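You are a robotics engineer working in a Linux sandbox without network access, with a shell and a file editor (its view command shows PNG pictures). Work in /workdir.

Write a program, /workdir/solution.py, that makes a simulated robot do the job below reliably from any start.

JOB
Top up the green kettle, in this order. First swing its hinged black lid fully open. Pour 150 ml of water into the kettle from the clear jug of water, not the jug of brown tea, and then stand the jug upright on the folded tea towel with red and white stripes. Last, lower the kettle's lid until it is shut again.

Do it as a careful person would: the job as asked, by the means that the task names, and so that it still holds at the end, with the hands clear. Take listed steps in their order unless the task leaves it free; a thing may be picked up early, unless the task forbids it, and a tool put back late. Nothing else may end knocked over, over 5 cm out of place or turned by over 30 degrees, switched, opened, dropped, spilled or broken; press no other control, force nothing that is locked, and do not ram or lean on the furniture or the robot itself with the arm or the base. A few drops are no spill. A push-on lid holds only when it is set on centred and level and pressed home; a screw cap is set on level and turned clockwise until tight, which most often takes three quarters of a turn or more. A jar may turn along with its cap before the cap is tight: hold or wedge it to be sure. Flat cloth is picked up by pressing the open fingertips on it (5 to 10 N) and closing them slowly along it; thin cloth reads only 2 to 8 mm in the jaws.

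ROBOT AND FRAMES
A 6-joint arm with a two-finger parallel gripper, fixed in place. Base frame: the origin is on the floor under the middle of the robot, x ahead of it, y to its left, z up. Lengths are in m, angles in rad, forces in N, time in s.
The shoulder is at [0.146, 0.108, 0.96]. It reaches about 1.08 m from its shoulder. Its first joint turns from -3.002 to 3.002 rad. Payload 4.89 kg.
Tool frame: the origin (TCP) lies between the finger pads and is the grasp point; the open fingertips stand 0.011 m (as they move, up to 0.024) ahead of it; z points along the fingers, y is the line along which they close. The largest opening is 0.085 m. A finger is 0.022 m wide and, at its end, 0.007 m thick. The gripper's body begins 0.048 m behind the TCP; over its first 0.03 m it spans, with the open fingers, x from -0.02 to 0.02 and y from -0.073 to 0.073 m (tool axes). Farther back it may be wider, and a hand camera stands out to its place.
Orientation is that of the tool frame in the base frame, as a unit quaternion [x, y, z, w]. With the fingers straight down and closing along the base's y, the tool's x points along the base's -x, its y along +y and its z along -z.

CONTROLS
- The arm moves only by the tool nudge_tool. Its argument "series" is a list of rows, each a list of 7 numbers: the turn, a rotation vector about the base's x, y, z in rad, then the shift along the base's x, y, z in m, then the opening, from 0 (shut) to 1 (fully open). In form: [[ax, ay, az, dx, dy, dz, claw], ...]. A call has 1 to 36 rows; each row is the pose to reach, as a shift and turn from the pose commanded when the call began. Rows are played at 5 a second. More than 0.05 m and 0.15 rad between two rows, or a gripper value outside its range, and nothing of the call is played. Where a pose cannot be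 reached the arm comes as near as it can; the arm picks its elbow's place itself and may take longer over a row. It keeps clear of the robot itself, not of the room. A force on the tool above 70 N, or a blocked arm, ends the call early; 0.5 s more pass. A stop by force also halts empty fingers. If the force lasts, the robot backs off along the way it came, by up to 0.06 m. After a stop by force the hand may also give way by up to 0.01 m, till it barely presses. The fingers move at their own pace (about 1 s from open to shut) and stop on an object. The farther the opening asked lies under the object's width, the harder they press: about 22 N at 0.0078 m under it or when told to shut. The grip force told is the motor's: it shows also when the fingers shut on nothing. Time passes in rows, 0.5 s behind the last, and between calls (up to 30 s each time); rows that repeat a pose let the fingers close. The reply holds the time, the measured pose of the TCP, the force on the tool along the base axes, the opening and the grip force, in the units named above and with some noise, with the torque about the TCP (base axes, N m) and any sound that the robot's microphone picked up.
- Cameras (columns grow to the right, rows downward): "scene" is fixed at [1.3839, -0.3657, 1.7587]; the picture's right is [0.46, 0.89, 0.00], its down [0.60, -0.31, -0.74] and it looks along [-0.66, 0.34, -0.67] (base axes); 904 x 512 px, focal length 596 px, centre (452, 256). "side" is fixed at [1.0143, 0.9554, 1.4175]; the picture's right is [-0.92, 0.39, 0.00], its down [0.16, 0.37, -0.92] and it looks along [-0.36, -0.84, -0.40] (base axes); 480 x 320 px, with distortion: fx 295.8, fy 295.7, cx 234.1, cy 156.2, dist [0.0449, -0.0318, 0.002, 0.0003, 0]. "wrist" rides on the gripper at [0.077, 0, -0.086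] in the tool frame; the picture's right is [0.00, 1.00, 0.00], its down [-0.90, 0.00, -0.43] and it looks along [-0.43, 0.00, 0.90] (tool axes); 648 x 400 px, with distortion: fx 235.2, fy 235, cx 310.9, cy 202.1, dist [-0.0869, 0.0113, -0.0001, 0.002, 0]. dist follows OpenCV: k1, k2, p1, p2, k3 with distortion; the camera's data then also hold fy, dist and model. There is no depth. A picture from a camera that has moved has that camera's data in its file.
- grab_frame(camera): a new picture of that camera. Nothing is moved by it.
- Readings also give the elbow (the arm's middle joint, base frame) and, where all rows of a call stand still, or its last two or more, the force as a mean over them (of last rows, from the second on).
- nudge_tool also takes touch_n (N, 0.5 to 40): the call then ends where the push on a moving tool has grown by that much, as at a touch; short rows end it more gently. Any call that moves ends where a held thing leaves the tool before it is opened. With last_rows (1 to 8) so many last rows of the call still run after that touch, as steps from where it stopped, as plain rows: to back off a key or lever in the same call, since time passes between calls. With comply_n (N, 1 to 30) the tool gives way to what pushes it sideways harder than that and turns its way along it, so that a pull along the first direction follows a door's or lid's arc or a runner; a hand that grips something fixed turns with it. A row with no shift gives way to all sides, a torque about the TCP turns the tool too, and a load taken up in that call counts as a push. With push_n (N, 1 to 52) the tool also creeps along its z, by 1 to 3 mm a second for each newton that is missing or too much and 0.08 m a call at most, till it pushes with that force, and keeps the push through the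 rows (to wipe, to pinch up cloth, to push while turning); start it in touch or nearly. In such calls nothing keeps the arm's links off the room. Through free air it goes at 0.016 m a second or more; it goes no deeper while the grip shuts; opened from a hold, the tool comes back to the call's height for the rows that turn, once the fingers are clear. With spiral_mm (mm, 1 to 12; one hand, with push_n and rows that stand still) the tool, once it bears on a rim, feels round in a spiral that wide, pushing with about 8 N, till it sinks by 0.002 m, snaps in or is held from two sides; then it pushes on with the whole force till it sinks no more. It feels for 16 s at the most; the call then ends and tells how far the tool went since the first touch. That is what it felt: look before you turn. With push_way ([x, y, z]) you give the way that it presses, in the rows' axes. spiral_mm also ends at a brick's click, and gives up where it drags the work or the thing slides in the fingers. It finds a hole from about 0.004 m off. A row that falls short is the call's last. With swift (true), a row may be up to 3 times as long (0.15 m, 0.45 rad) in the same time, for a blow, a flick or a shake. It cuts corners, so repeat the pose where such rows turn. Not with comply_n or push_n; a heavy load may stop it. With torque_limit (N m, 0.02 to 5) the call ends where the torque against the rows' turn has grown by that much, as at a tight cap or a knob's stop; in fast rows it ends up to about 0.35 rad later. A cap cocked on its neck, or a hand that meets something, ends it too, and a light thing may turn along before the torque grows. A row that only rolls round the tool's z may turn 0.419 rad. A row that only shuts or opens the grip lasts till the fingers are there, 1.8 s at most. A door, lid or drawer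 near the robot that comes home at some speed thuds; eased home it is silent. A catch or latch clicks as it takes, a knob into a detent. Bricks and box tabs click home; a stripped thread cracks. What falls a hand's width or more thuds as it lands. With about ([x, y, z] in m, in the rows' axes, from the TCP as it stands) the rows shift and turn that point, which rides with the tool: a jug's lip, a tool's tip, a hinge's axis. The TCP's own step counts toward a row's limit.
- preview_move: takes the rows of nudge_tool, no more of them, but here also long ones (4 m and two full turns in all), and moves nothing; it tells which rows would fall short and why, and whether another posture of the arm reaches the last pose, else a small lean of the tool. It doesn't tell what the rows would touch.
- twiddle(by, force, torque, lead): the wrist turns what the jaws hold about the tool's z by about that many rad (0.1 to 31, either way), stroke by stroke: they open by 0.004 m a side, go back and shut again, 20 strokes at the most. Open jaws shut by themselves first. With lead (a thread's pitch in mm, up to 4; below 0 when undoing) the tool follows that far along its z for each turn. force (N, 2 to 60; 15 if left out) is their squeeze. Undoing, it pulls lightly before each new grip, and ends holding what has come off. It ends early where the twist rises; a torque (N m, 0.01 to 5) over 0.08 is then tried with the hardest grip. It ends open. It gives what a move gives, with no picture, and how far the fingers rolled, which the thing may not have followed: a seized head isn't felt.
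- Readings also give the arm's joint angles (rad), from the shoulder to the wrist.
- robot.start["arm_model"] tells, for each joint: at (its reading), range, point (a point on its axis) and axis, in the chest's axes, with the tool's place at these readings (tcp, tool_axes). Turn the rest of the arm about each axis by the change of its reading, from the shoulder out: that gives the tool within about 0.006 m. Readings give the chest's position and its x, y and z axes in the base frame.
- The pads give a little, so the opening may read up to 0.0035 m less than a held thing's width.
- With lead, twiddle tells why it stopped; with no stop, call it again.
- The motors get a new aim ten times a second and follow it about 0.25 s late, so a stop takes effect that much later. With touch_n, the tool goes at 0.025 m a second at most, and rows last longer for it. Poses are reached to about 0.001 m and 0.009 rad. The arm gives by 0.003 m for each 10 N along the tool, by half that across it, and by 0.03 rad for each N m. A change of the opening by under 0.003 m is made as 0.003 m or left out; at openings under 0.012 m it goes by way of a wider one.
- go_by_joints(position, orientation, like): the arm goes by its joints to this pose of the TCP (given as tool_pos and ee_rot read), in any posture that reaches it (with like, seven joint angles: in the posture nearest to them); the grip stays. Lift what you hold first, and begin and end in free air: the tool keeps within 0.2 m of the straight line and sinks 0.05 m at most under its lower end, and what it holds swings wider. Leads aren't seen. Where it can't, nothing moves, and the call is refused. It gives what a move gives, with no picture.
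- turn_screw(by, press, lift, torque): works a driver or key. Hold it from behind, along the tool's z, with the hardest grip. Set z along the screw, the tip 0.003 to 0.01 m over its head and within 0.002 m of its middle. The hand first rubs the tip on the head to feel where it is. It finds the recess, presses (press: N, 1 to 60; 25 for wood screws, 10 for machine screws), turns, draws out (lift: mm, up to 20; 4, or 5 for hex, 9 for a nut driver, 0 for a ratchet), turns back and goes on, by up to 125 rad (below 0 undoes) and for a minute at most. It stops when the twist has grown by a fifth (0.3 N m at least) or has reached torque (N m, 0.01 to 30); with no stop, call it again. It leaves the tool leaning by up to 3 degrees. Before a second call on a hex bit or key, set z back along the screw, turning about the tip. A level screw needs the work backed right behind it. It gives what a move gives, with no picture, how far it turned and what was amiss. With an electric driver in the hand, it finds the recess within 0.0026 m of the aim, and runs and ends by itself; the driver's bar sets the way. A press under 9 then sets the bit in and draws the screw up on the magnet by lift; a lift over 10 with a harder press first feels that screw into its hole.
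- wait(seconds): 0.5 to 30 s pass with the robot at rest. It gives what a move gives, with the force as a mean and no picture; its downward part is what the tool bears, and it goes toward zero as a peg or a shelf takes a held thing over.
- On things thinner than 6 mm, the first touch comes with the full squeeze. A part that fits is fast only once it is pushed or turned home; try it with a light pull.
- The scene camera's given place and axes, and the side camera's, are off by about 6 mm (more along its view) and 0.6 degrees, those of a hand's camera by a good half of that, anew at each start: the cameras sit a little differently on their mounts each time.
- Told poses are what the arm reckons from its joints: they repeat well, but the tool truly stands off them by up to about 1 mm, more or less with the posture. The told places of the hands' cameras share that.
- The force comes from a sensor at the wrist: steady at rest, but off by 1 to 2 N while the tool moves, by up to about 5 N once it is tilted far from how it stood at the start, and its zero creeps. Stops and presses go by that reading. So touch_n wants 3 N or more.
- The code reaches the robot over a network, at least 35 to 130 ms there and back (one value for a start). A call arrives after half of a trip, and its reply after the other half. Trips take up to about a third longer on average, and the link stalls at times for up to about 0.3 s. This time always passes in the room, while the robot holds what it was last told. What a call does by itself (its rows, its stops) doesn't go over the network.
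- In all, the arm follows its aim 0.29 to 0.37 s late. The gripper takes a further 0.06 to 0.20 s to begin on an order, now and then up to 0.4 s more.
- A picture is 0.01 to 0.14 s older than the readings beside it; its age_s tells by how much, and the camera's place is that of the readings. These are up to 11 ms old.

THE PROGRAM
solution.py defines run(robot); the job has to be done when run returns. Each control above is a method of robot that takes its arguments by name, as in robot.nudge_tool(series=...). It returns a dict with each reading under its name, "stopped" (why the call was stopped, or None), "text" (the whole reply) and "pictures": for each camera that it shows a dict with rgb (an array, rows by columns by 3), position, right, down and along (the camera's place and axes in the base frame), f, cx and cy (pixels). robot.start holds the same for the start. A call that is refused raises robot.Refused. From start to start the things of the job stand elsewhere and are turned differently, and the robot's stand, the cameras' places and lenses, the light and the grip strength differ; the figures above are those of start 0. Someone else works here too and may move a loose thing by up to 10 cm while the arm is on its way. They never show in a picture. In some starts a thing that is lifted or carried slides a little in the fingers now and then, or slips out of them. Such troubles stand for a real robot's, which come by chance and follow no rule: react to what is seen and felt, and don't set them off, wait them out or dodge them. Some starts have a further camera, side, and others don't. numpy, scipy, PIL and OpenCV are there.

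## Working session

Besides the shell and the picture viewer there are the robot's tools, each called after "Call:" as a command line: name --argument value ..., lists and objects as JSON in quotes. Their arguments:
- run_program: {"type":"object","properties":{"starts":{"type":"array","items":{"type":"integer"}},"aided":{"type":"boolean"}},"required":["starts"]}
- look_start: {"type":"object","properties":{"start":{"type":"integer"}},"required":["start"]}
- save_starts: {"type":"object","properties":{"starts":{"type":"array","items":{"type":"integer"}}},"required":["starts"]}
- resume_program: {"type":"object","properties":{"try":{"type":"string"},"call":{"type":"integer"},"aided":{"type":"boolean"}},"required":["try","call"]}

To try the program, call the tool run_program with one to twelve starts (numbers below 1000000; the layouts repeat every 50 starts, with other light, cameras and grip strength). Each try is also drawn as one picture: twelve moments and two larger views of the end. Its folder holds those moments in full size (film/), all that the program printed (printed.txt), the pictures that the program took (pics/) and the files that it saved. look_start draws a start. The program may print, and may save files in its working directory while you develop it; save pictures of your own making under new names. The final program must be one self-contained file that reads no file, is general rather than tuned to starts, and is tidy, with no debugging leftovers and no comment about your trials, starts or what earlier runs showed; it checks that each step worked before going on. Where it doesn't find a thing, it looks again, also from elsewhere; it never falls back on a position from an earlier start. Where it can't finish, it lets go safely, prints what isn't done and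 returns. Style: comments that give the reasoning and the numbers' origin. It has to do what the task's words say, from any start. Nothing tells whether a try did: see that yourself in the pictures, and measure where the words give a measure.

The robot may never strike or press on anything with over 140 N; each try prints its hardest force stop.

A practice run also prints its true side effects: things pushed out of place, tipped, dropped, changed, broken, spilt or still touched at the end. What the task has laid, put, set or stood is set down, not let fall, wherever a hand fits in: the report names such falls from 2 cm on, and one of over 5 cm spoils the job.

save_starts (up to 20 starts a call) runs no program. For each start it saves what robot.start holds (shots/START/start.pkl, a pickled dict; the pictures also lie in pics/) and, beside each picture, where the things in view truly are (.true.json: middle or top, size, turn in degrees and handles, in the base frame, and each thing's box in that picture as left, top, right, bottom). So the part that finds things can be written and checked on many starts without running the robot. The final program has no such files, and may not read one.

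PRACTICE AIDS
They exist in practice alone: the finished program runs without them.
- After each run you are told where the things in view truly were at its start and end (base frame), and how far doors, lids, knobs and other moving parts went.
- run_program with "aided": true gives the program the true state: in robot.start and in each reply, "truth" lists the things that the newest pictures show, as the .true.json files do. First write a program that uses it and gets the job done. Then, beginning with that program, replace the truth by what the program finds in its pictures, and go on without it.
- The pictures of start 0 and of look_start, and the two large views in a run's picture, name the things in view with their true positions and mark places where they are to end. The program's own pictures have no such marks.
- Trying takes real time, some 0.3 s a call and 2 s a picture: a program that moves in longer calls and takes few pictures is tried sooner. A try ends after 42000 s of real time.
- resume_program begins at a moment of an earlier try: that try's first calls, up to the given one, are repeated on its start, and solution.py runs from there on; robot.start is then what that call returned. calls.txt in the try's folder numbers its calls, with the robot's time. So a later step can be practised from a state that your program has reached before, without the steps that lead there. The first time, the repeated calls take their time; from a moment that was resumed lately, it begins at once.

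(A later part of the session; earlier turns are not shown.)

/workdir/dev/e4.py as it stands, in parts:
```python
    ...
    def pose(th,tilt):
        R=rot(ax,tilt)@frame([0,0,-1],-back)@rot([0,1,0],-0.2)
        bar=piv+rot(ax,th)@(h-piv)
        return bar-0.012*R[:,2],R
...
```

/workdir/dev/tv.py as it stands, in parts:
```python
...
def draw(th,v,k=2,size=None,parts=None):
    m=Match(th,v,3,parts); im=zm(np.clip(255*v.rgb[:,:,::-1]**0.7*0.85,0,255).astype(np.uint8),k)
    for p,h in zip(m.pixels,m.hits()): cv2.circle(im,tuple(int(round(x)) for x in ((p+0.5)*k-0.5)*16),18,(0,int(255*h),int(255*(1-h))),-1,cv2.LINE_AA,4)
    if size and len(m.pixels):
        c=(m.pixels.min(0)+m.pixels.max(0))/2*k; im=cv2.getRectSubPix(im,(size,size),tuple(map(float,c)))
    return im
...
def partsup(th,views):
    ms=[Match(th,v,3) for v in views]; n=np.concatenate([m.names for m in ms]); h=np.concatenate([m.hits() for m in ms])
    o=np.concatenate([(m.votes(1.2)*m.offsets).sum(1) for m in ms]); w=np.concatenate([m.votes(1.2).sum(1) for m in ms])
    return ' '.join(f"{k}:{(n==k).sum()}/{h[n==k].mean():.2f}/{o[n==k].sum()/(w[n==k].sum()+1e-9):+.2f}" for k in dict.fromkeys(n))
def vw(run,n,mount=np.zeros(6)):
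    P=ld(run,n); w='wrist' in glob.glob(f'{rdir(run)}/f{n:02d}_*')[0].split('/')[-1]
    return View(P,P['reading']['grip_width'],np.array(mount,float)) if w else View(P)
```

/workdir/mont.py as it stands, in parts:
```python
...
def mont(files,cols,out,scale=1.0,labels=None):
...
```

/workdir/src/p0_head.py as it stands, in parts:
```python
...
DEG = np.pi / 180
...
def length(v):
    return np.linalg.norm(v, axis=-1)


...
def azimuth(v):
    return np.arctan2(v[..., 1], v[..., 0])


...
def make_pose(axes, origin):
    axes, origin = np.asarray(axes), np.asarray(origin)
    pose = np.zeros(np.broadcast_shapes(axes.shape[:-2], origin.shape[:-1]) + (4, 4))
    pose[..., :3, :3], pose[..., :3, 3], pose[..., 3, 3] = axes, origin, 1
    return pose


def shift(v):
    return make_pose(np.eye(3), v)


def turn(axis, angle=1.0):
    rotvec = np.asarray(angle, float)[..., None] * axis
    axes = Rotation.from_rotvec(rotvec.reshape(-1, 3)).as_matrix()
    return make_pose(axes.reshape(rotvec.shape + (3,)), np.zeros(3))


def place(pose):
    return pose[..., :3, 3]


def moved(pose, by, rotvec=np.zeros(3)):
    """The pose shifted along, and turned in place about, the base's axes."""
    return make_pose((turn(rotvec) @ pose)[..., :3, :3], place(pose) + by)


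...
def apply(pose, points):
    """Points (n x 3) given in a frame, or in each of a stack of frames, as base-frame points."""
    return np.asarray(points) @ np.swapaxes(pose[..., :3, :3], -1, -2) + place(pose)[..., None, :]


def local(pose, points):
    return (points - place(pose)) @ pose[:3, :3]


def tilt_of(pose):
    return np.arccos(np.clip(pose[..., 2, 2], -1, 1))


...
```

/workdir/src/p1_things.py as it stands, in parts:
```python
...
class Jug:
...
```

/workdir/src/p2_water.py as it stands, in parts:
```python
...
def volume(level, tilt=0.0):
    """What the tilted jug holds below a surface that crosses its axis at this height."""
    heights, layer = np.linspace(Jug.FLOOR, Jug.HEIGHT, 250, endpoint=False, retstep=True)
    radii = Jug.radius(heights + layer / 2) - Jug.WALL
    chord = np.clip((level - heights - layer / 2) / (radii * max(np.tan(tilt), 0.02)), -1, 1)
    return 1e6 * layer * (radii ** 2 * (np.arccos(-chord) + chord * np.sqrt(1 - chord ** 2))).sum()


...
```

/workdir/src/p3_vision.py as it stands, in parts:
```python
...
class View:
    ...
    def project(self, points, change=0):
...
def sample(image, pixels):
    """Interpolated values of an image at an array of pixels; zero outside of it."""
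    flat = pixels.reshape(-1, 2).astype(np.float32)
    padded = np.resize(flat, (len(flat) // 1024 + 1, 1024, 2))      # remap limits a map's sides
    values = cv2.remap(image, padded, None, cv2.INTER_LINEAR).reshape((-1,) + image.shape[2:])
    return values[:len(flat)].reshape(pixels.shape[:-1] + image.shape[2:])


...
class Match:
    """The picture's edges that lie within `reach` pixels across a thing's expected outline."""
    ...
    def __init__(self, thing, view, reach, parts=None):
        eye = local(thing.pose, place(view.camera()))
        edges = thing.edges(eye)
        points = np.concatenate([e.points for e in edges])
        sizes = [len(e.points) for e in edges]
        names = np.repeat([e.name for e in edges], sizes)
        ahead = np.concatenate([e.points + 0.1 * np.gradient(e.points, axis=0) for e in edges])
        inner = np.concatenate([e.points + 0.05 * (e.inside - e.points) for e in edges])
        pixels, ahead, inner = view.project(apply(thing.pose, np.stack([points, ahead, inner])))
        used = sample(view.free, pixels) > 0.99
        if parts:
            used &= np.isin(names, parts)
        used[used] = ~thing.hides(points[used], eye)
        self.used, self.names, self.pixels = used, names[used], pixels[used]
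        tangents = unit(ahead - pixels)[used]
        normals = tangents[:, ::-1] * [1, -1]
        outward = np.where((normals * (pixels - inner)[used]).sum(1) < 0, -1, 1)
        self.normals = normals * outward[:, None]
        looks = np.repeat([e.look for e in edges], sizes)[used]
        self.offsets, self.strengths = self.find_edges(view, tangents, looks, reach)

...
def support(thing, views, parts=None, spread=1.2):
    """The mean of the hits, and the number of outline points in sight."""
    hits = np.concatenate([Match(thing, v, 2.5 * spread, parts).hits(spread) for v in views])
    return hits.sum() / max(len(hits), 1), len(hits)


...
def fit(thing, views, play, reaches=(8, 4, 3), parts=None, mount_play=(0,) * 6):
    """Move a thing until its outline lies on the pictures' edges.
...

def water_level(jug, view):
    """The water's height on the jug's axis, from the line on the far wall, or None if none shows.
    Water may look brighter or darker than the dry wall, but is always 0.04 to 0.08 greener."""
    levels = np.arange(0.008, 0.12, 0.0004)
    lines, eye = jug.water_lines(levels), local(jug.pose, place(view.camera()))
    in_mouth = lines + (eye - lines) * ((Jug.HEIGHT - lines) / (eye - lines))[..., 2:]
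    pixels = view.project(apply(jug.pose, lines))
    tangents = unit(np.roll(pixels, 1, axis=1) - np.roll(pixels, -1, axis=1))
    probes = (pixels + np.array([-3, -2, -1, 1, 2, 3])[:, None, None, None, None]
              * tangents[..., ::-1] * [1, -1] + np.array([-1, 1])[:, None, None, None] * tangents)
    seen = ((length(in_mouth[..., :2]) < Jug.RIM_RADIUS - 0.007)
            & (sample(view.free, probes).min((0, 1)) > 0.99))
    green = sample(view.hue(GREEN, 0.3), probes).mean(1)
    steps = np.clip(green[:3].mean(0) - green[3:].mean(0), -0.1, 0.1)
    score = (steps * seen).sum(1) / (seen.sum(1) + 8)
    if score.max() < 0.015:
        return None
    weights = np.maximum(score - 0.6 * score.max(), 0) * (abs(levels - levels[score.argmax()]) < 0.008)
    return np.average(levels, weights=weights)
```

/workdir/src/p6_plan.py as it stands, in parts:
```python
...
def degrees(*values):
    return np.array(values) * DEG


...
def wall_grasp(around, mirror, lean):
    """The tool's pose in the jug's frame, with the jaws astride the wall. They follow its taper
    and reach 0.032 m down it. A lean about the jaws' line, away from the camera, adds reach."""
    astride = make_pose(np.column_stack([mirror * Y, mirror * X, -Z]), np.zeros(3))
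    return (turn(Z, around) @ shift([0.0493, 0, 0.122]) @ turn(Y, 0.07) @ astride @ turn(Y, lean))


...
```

View /workdir/v/a.png

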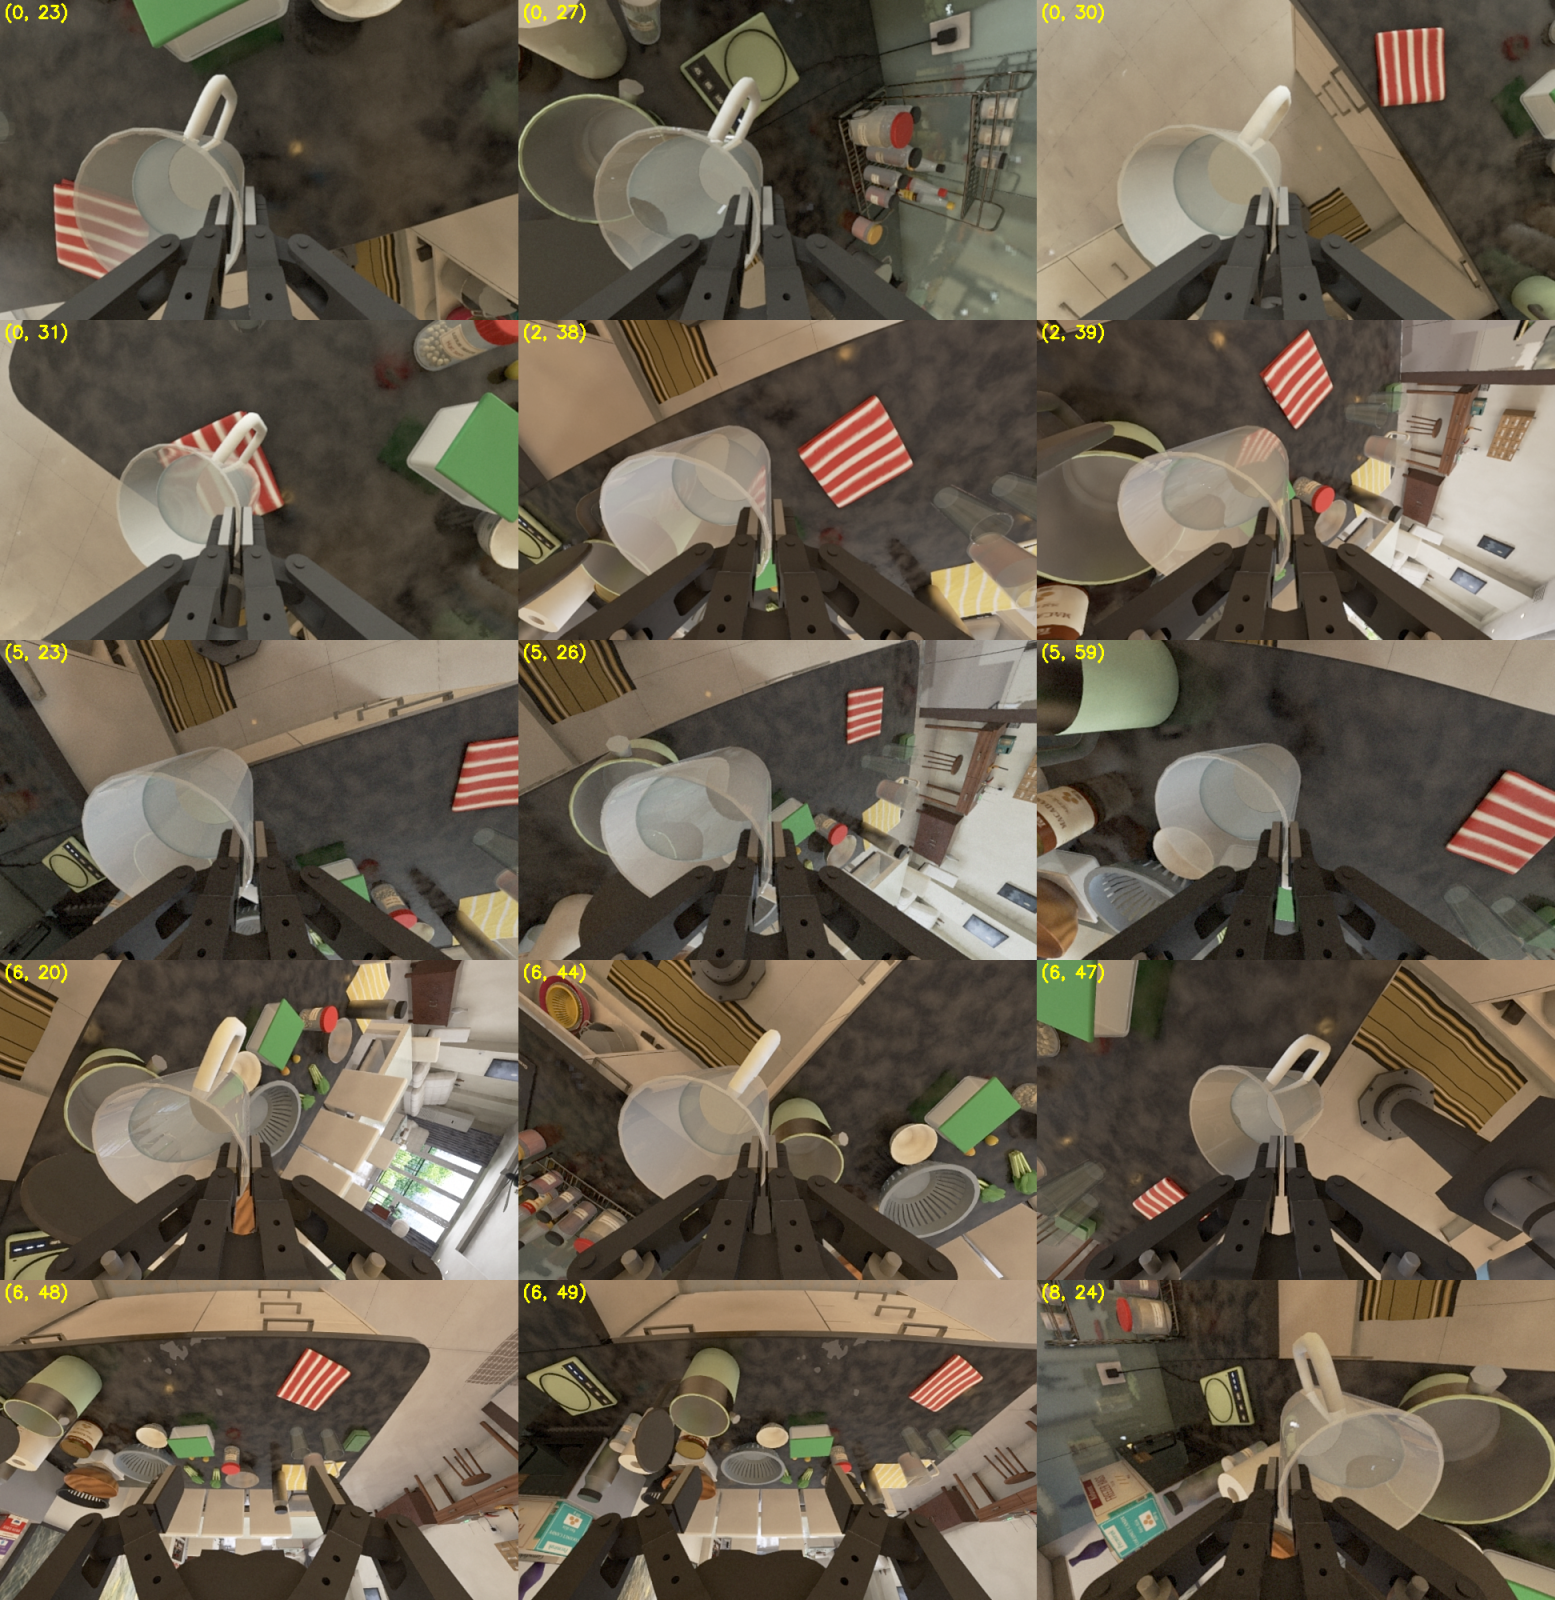

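```bash
cd /workdir/dev; grep -h plan_grasp ../runs/015_start{0,2,5,6,8,16}/printed.txt; head -12 ../runs/015_start0/printed.txt | cut -c1-200; cat > h1.py <<'EOF'
from tv import *
import time
np.set_printoptions(precision=1)
P=('rim','flank','foot','handle')
def tool(v): r=v.picture['reading']; return make_pose(Rotation.from_quat(r['ee_rot']).as_matrix(),r['tool_pos'])
ims=[]
for s,g,M,ns in [(0,(-70,1,16),[6.52,-2.61,3.12,3.41,6.17,1.38],[23,25,27,30,31]),(2,(70,1,0),[0.27,1.04,1.08,-1.82,3.63,-6.52],[38,39,43]),(5,(40,1,0),[0.98,0.82,0.77,3.26,-5.03,0.35],[21,22,26,49,59]),(6,(-70,1,0),[2.6,3,-6.3,-6.9,.2,.1],[20,44,45,46,47]),(8,(70,-1,0),[1.58,2.66,-4.57,-1.05,3.52,2.72],[24,26])]:
    held=np.linalg.inv(wall_grasp(g[0]*DEG,g[1],g[2]*DEG))
    for n in ns:
        v=vw((15,s),n,np.array(M)/1000); T=tool(v); res=[]; t=time.time()
        for slide,sw in itertools.product([0,.008,.016,.024],degrees(0,10,-10)):
            j=fit(Jug(T@shift(slide*Z)@turn(Y,sw)@held),[v],[0.005]*3+[0.08]*3+[0],(16,12,8,5,3,3))
            res.append((support(j,[v],P)[0],place(np.linalg.inv(j.pose)@T)*1000,j))
        b=max(res,key=lambda r:r[0]); lip=lambda j: place(j.pose@shift(.13*Z))
        far=[r[0] for r in res if length(lip(r[2])-lip(b[2]))>0.003 or length(r[2].pose[:3,2]-b[2].pose[:3,2])>0.03]
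        print(s,n,f'best {b[0]:.2f}',b[1],f'first {res[0][0]:.2f} nfar {len(far)} farbest {max(far,default=0):.2f} tilt {tilt_of(b[2].pose)/DEG:.1f}/{v.picture["truth"]["water jug"]["tilt"]} {time.time()-t:.1f}s',partsup(b[2],[v]))
EOF
python h1.py
```

```text
  plan_grasp 2.7s around -70 lean 16
  plan_grasp 2.1s around 125 lean 4
  plan_grasp 2.4s around 70 lean 4
  plan_grasp 1.9s around 40 lean 4
  plan_grasp 3.0s around -70 lean 4
  plan_grasp 1.3s around 70 lean 4
  plan_grasp 3.9s around 70 lean 4
[9s f4] locate True d=[  4.87 -17.67   0.  ] r=[ 0.    0.   -0.14] lid 0.0/-0.0 | d=[ 7.56 -9.39  0.  ] r=[0. 0. 2.] | towel [821.33 416.67 887.  ]
setback: the kettle is not where it was seen
[42s f11] locate True d=[  5.03 -17.28   0.  ] r=[ 0.    0.   -0.14] lid 0.0/-0.0 | d=[ 7.81 -9.28 -0.  ] r=[0. 0. 2.] | towel [821.33 416.67 887.  ]
[61s f14] measure Kettle d=[-0.67  0.19  0.58] r=[ 0.    0.   -0.27] lid -0.1/-0.0 sup ['0.74/289', '0.77/284', '0.77/271'] mount [ 6.52 -2.61  3.12  3.41  6.17  1.38]
  lid_stroke 0.0s hold -0>97 el [65.82 27.1 ]
[70s f15] confirm Kettle 0.71/213 d=[-0.54  0.27 -0.32] r=[0.   0.   0.23]
  glide [0.025, 5] True None [-0.1, -0.4, -0.8] left [-0.36 -0.08  0.01]
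[74s f16] confirm Kettle 0.70/164 d=[-0.06  0.07 -0.29] r=[0.   0.   0.29]
  shut 0.0076 22.0 [-0.1, 0.8, -0.3]
  glide [0.022, 0.25, 15] True None [1.9, -2.7, 1.6] left [-0.03  0.09 -1.18]
[99s f18] measure Kettle d=[-0.6   0.76  0.09] r=[0.   0.   0.18] lid 94.6/95.0 sup ['0.68/234', '0.69/306'] mount [ 6.52 -2.61  3.12  3.41  6.17  1.38]
done: opening the kettle's lid
0 23 best 0.82 [ 17.  -44.1 123.1] first 0.82 nfar 9 farbest 0.56 tilt 0.8/1 0.3s rim:38/0.80/-0.04 inner rim:29/0.87/+0.05 foot:12/0.88/+0.01 flank:16/0.81/-0.06 handle:56/0.82/-0.04
0 25 best 0.69 [ 19.8 -43.4 125.4] first 0.46 nfar 11 farbest 0.51 tilt 1.2/1 0.3s rim:39/0.56/+0.05 inner rim:30/0.65/+0.09 foot:12/0.75/-0.09 flank:16/0.71/-0.19 handle:56/0.76/+0.12
0 27 best 0.62 [ 17.8 -45.8 127.8] first 0.58 nfar 11 farbest 0.58 tilt 30.7/31 0.3s rim:40/0.90/+0.06 inner rim:30/0.84/+0.04 foot:11/0.67/-0.03 flank:16/0.67/+0.12 handle:56/0.39/-0.01
0 30 best 0.51 [ 15.8 -45.2 128.6] first 0.50 nfar 8 farbest 0.37 tilt 0.3/0 0.3s rim:40/0.84/-0.09 inner rim:31/0.52/-0.27 foot:12/0.72/-0.03 flank:17/0.66/-0.31 handle:56/0.17/+0.01
0 31 best 0.46 [  5.2 -53.8 153.3] first 0.25 nfar 11 farbest 0.39 tilt 15.3/10 0.3s rim:44/0.46/+0.00 inner rim:33/0.33/-0.34 foot:1/0.97/+0.24 flank:13/0.97/-0.12 handle:53/0.33/+0.07
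2 38 best 0.96 [ 16.2  45.4 121.8] first 0.96 nfar 10 farbest 0.55 tilt 0.1/0 0.3s rim:39/0.93/-0.08 inner rim:28/0.71/-0.14 foot:16/0.98/-0.03 flank:24/0.99/+0.02
2 39 best 0.93 [ 15.9  45.5 121.9] first 0.93 nfar 9 farbest 0.53 tilt 41.3/41 0.3s rim:39/0.90/-0.08 inner rim:28/0.13/-0.69 foot:16/0.98/-0.07 flank:24/0.93/+0.11
2 43 best 0.92 [ 15.7  45.7 121.6] first 0.92 nfar 11 farbest 0.75 tilt 0.2/0 0.3s rim:39/0.93/-0.11 inner rim:28/0.33/-0.46 foot:16/0.98/-0.05 flank:24/0.86/+0.17
5 21 best 0.93 [ 37.1  31.4 121.3] first 0.93 nfar 10 farbest 0.57 tilt 0.6/1 0.3s rim:42/0.89/-0.10 inner rim:28/0.34/-0.24 foot:16/0.97/-0.00 flank:24/0.97/+0.06 handle:1/1.00/+0.04
5 22 best 0.88 [ 36.8  31.6 121.7] first 0.88 nfar 11 farbest 0.74 tilt 0.5/0 0.3s rim:41/0.78/-0.16 inner rim:29/0.36/-0.42 foot:16/0.98/+0.11 flank:24/0.98/-0.04 handle:1/1.00/+0.09
5 26 best 0.72 [ 37.5  31.1 123.7] first 0.71 nfar 10 farbest 0.51 tilt 33.0/33 0.3s rim:40/0.51/+0.02 inner rim:28/0.32/+0.11 foot:16/0.95/-0.17 flank:24/0.92/+0.13
5 49 best 0.93 [ 39.1  28.8 133.5] first 0.51 nfar 10 farbest 0.72 tilt 0.3/0 0.3s rim:41/0.90/-0.09 inner rim:31/0.63/-0.36 foot:15/0.97/+0.12 flank:26/0.95/-0.19
5 59 best 0.56 [ 42.7  27.4 140. ] first 0.35 nfar 10 farbest 0.55 tilt 8.6/6 0.3s rim:43/0.61/-0.17 inner rim:32/0.52/-0.20 foot:13/0.59/+0.04 flank:24/0.45/-0.00
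6 20 best 0.80 [ 19.8 -44.1 125.7] first 0.60 nfar 9 farbest 0.46 tilt 40.6/41 0.3s rim:44/0.89/-0.15 inner rim:30/0.14/-0.91 foot:16/0.65/-0.04 flank:26/0.90/-0.15 handle:56/0.73/+0.05
6 44 best 0.66 [ 11.3 -47.4 132.7] first 0.40 nfar 9 farbest 0.51 tilt 0.6/0 0.3s rim:43/0.92/-0.16 inner rim:32/0.56/-0.29 foot:15/0.76/-0.03 flank:27/0.91/+0.13 handle:56/0.32/-0.05
6 45 best 0.58 [ 12.5 -46.8 139.1] first 0.30 nfar 9 farbest 0.38 tilt 39.7/40 0.3s rim:45/0.86/-0.21 inner rim:34/0.21/-0.91 foot:14/0.74/-0.24 flank:29/0.90/-0.02 handle:56/0.15/-0.20
6 46 best 0.41 [  8.4 -51.8 147.7] first 0.32 nfar 11 farbest 0.40 tilt 12.4/10 0.3s rim:47/0.39/-0.09 inner rim:35/0.34/-0.41 foot:12/0.39/+0.04 flank:24/0.59/-0.24 handle:56/0.35/+0.12
6 47 best 0.32 [ 17.  -45.6 127.4] first 0.29 nfar 11 farbest 0.29 tilt 8.6/23 0.3s rim:41/0.24/+0.18 inner rim:30/0.18/+0.17 foot:13/0.71/+0.04 flank:25/0.71/-0.34 handle:56/0.12/-0.27
8 24 best 0.84 [ 16.8  45.6 122.2] first 0.84 nfar 10 farbest 0.60 tilt 40.6/41 0.3s rim:40/0.89/-0.21 inner rim:31/0.74/-0.32 foot:15/0.87/+0.09 flank:25/0.83/-0.14 handle:56/0.79/-0.04
8 26 best 0.73 [ 17.3  45.4 122.3] first 0.73 nfar 10 farbest 0.57 tilt 0.2/0 0.3s rim:40/0.64/-0.19 inner rim:33/0.55/-0.12 foot:15/0.71/-0.21 flank:25/0.72/-0.03 handle:56/0.81/-0.21
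```

```bash
cd /workdir && python - <<'EOF'
s=open('src/p3_vision.py').read()
s=s.replace("self.used, self.names, self.pixels = used, names[used], pixels[used]","self.used, self.names, self.points, self.pixels = used, names[used], points[used], pixels[used]")
s=s.replace('''def water_level(jug, view):''','''def fit_in_hand(jug, view, pinch):
    """The jug as it hangs from this point of its wall, where it may have slid down or swivelled,
    and how well the picture bears that out. The clear jug has too many edges for `fit` to find
    the right ones from afar, so many slips are tried at random, and again around the best."""
    parts = ('rim', 'flank', 'foot')
    pivot = moved(jug.pose, pinch - place(jug.pose)) @ turn(Z, azimuth(local(jug.pose, pinch)))
    match, random = Match(jug, view, 1, parts), np.random.default_rng(0)
    scatter = np.array([0.001, 0.003, 0.008, 0.1, 0.07, 0.08])
    slips = np.array([[0, 0, -0.008, 0, 0, 0]])
    for scale, width in [(1, 5), (0.45, 4), (0.25, 3), (0.12, 2)]:
        slips = np.resize(slips, (2500, 6)) + scale * scatter * random.normal(size=(2500, 6))
        poses = pivot @ turn(slips[:, 3:]) @ shift(slips[:, :3]) @ np.linalg.inv(pivot) @ jug.pose
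        pixels = view.project(apply(poses, match.points))
        step = length(sample(view.rgb, pixels + width * match.normals)
                      - sample(view.rgb, pixels - width * match.normals))
        score = np.where(sample(view.free, pixels) > 0.99, step / (step + 0.06), 0.4).mean(1)
        best = np.argsort(-score)[:100]
        slips = slips[best]
    fits = [fit(replace(jug, pose=pose), [view], [0.003] * 3 + [0.03] * 3 + [0], (7, 4, 3), parts)
            for pose in [jug.pose, *poses[best[:50:10]]]]
    return max(((fitted, support(fitted, [view], parts)[0]) for fitted in fits), key=lambda f: f[1])


def water_level(jug, view):''')
open('src/p3_vision.py','w').write(s)
EOF
cd dev; cat > h1.py <<'EOF'
from tv import *
import time
np.set_printoptions(precision=1)
def tool(v): r=v.picture['reading']; return make_pose(Rotation.from_quat(r['ee_rot']).as_matrix(),r['tool_pos'])
ims=[]
for s,g,M,ns in [(0,(-70,1,16),[6.52,-2.61,3.12,3.41,6.17,1.38],[23,25,27,30,31]),(2,(70,1,0),[0.27,1.04,1.08,-1.82,3.63,-6.52],[38,39,43]),(5,(40,1,0),[0.98,0.82,0.77,3.26,-5.03,0.35],[21,22,26,49,59]),(6,(-70,1,0),[2.6,3,-6.3,-6.9,.2,.1],[20,44,45,46,47]),(8,(70,-1,0),[1.58,2.66,-4.57,-1.05,3.52,2.72],[24,26])]:
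    held=np.linalg.inv(wall_grasp(g[0]*DEG,g[1],g[2]*DEG))
    for n in ns:
        v=vw((15,s),n,np.array(M)/1000); T=tool(v); t=time.time()
        j,sup=fit_in_hand(Jug(T@held),v,place(T@shift(.012*Z))); held=np.linalg.inv(T)@j.pose; l=water_level(j,v)
        print(s,n,f'best {sup:.2f}',place(np.linalg.inv(held))*1000,f'tilt {tilt_of(j.pose)/DEG:.1f}/{v.picture["truth"]["water jug"]["tilt"]} {time.time()-t:.1f}s ml {volume(l or 0):.0f}',partsup(j,[v]))
        if (s,n) in [(0,25),(0,30),(0,31),(5,26),(5,59),(6,45),(6,46),(6,47)]: ims.append(draw(j,v,2,480))
mont(ims,4,'/workdir/v/a.png',0.8)
EOF
python h1.py
```

```text
0 23 best 0.83 [ 13.8 -45.4 122.9] tilt 0.5/1 0.1s ml 449 rim:38/0.82/-0.02 inner rim:30/0.90/-0.07 foot:11/0.94/-0.06 flank:16/0.80/+0.14 handle:56/0.16/-0.05
0 25 best 0.66 [ 12.2 -46.4 125.3] tilt 1.1/1 0.1s ml 447 rim:39/0.57/+0.01 inner rim:29/0.68/+0.03 foot:12/0.85/-0.12 flank:16/0.72/-0.06 handle:56/0.14/-0.01
0 27 best 0.83 [ 11.1 -46.3 124.6] tilt 31.9/31 0.1s ml 417 rim:39/0.89/-0.01 inner rim:29/0.83/-0.01 foot:12/0.85/+0.08 flank:16/0.65/-0.16 handle:56/0.16/-0.03
0 30 best 0.75 [ 10.4 -46.7 128.6] tilt 0.2/0 0.1s ml 447 rim:40/0.81/+0.01 inner rim:30/0.52/-0.49 foot:13/0.67/+0.02 flank:16/0.65/-0.18 handle:56/0.06/+0.00
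0 31 best 0.78 [ 10.5 -51.1 144.8] tilt 9.2/10 0.1s ml 442 rim:42/0.87/+0.02 inner rim:31/0.63/-0.18 foot:12/0.74/-0.18 flank:16/0.59/-0.00 handle:56/0.12/-0.47
2 38 best 0.96 [ 16.6  45.3 121.8] tilt 0.1/0 0.1s ml 323 rim:39/0.94/-0.01 inner rim:28/0.71/-0.22 foot:16/0.98/-0.02 flank:24/0.99/+0.04
2 39 best 0.94 [ 16.3  45.4 121.8] tilt 41.3/41 0.1s ml 297 rim:39/0.94/-0.03 inner rim:28/0.14/-0.68 foot:16/0.98/-0.08 flank:24/0.93/+0.11
2 43 best 0.93 [ 15.   46.  121.6] tilt 0.2/0 0.1s ml 325 rim:42/0.94/-0.02 inner rim:28/0.35/-0.50 foot:16/0.98/-0.10 flank:24/0.87/+0.20
5 21 best 0.95 [ 38.3  29.9 121.3] tilt 0.5/1 0.1s ml 428 rim:39/0.93/-0.04 inner rim:28/0.37/-0.35 foot:15/0.97/-0.02 flank:24/0.97/+0.07 handle:2/0.49/+0.52
5 22 best 0.93 [ 38.3  30.1 121.7] tilt 0.5/0 0.1s ml 430 rim:39/0.89/-0.03 inner rim:28/0.37/-0.24 foot:16/0.99/+0.04 flank:24/0.97/+0.00 handle:2/0.45/-0.46
5 26 best 0.89 [ 39.2  28.7 121.5] tilt 33.0/33 0.1s ml 410 rim:39/0.81/-0.02 inner rim:28/0.03/-1.99 foot:15/0.98/-0.14 flank:24/0.95/+0.13
5 49 best 0.94 [ 39.9  27.9 133.5] tilt 0.3/0 0.1s ml 429 rim:42/0.91/+0.04 inner rim:31/0.58/-0.40 foot:15/0.98/+0.09 flank:26/0.95/-0.15
5 59 best 0.93 [ 41.   31.1 143.7] tilt 5.9/6 0.1s ml 429 rim:45/0.90/-0.10 inner rim:33/0.84/-0.08 foot:16/0.97/-0.23 flank:26/0.96/+0.16
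6 20 best 0.87 [ 16.1 -46.  125.8] tilt 40.7/41 0.1s ml 316 rim:46/0.92/+0.02 inner rim:31/0.11/-0.65 foot:16/0.73/-0.06 flank:32/0.88/-0.06 handle:56/0.19/-0.11
6 44 best 0.91 [ 12.8 -47.1 132.6] tilt 0.5/0 0.1s ml 325 rim:43/0.94/-0.04 inner rim:32/0.55/-0.36 foot:15/0.78/-0.07 flank:27/0.92/+0.09 handle:56/0.18/-0.22
6 45 best 0.89 [  9.3 -48.  139.2] tilt 40.0/40 0.1s ml 318 rim:45/0.91/-0.03 inner rim:33/0.13/-0.73 foot:15/0.78/-0.15 flank:29/0.91/+0.12 handle:56/0.08/+0.28
6 46 best 0.86 [ 11.5 -52.  147.5] tilt 9.8/10 0.1s ml 325 rim:48/0.89/-0.03 inner rim:35/0.53/-0.32 foot:16/0.71/+0.07 flank:26/0.89/-0.02 handle:56/0.16/-0.14
6 47 best 0.89 [ 13.3 -56.5 149.1] tilt 23.0/23 0.1s ml 325 rim:53/0.96/-0.04 inner rim:40/0.86/+0.18 foot:18/0.84/+0.01 flank:22/0.76/-0.12 handle:56/0.11/-0.28
8 24 best 0.88 [ 16.6  45.8 122.3] tilt 40.6/41 0.1s ml 310 rim:40/0.92/+0.01 inner rim:32/0.69/-0.39 foot:15/0.86/+0.09 flank:25/0.83/-0.04 handle:56/0.66/+0.12
8 26 best 0.71 [ 16.9  46.9 125.3] tilt 1.4/0 0.1s ml 331 rim:41/0.67/+0.07 inner rim:32/0.41/-0.47 foot:16/0.59/+0.11 flank:25/0.84/+0.01 handle:56/0.13/+0.21
```

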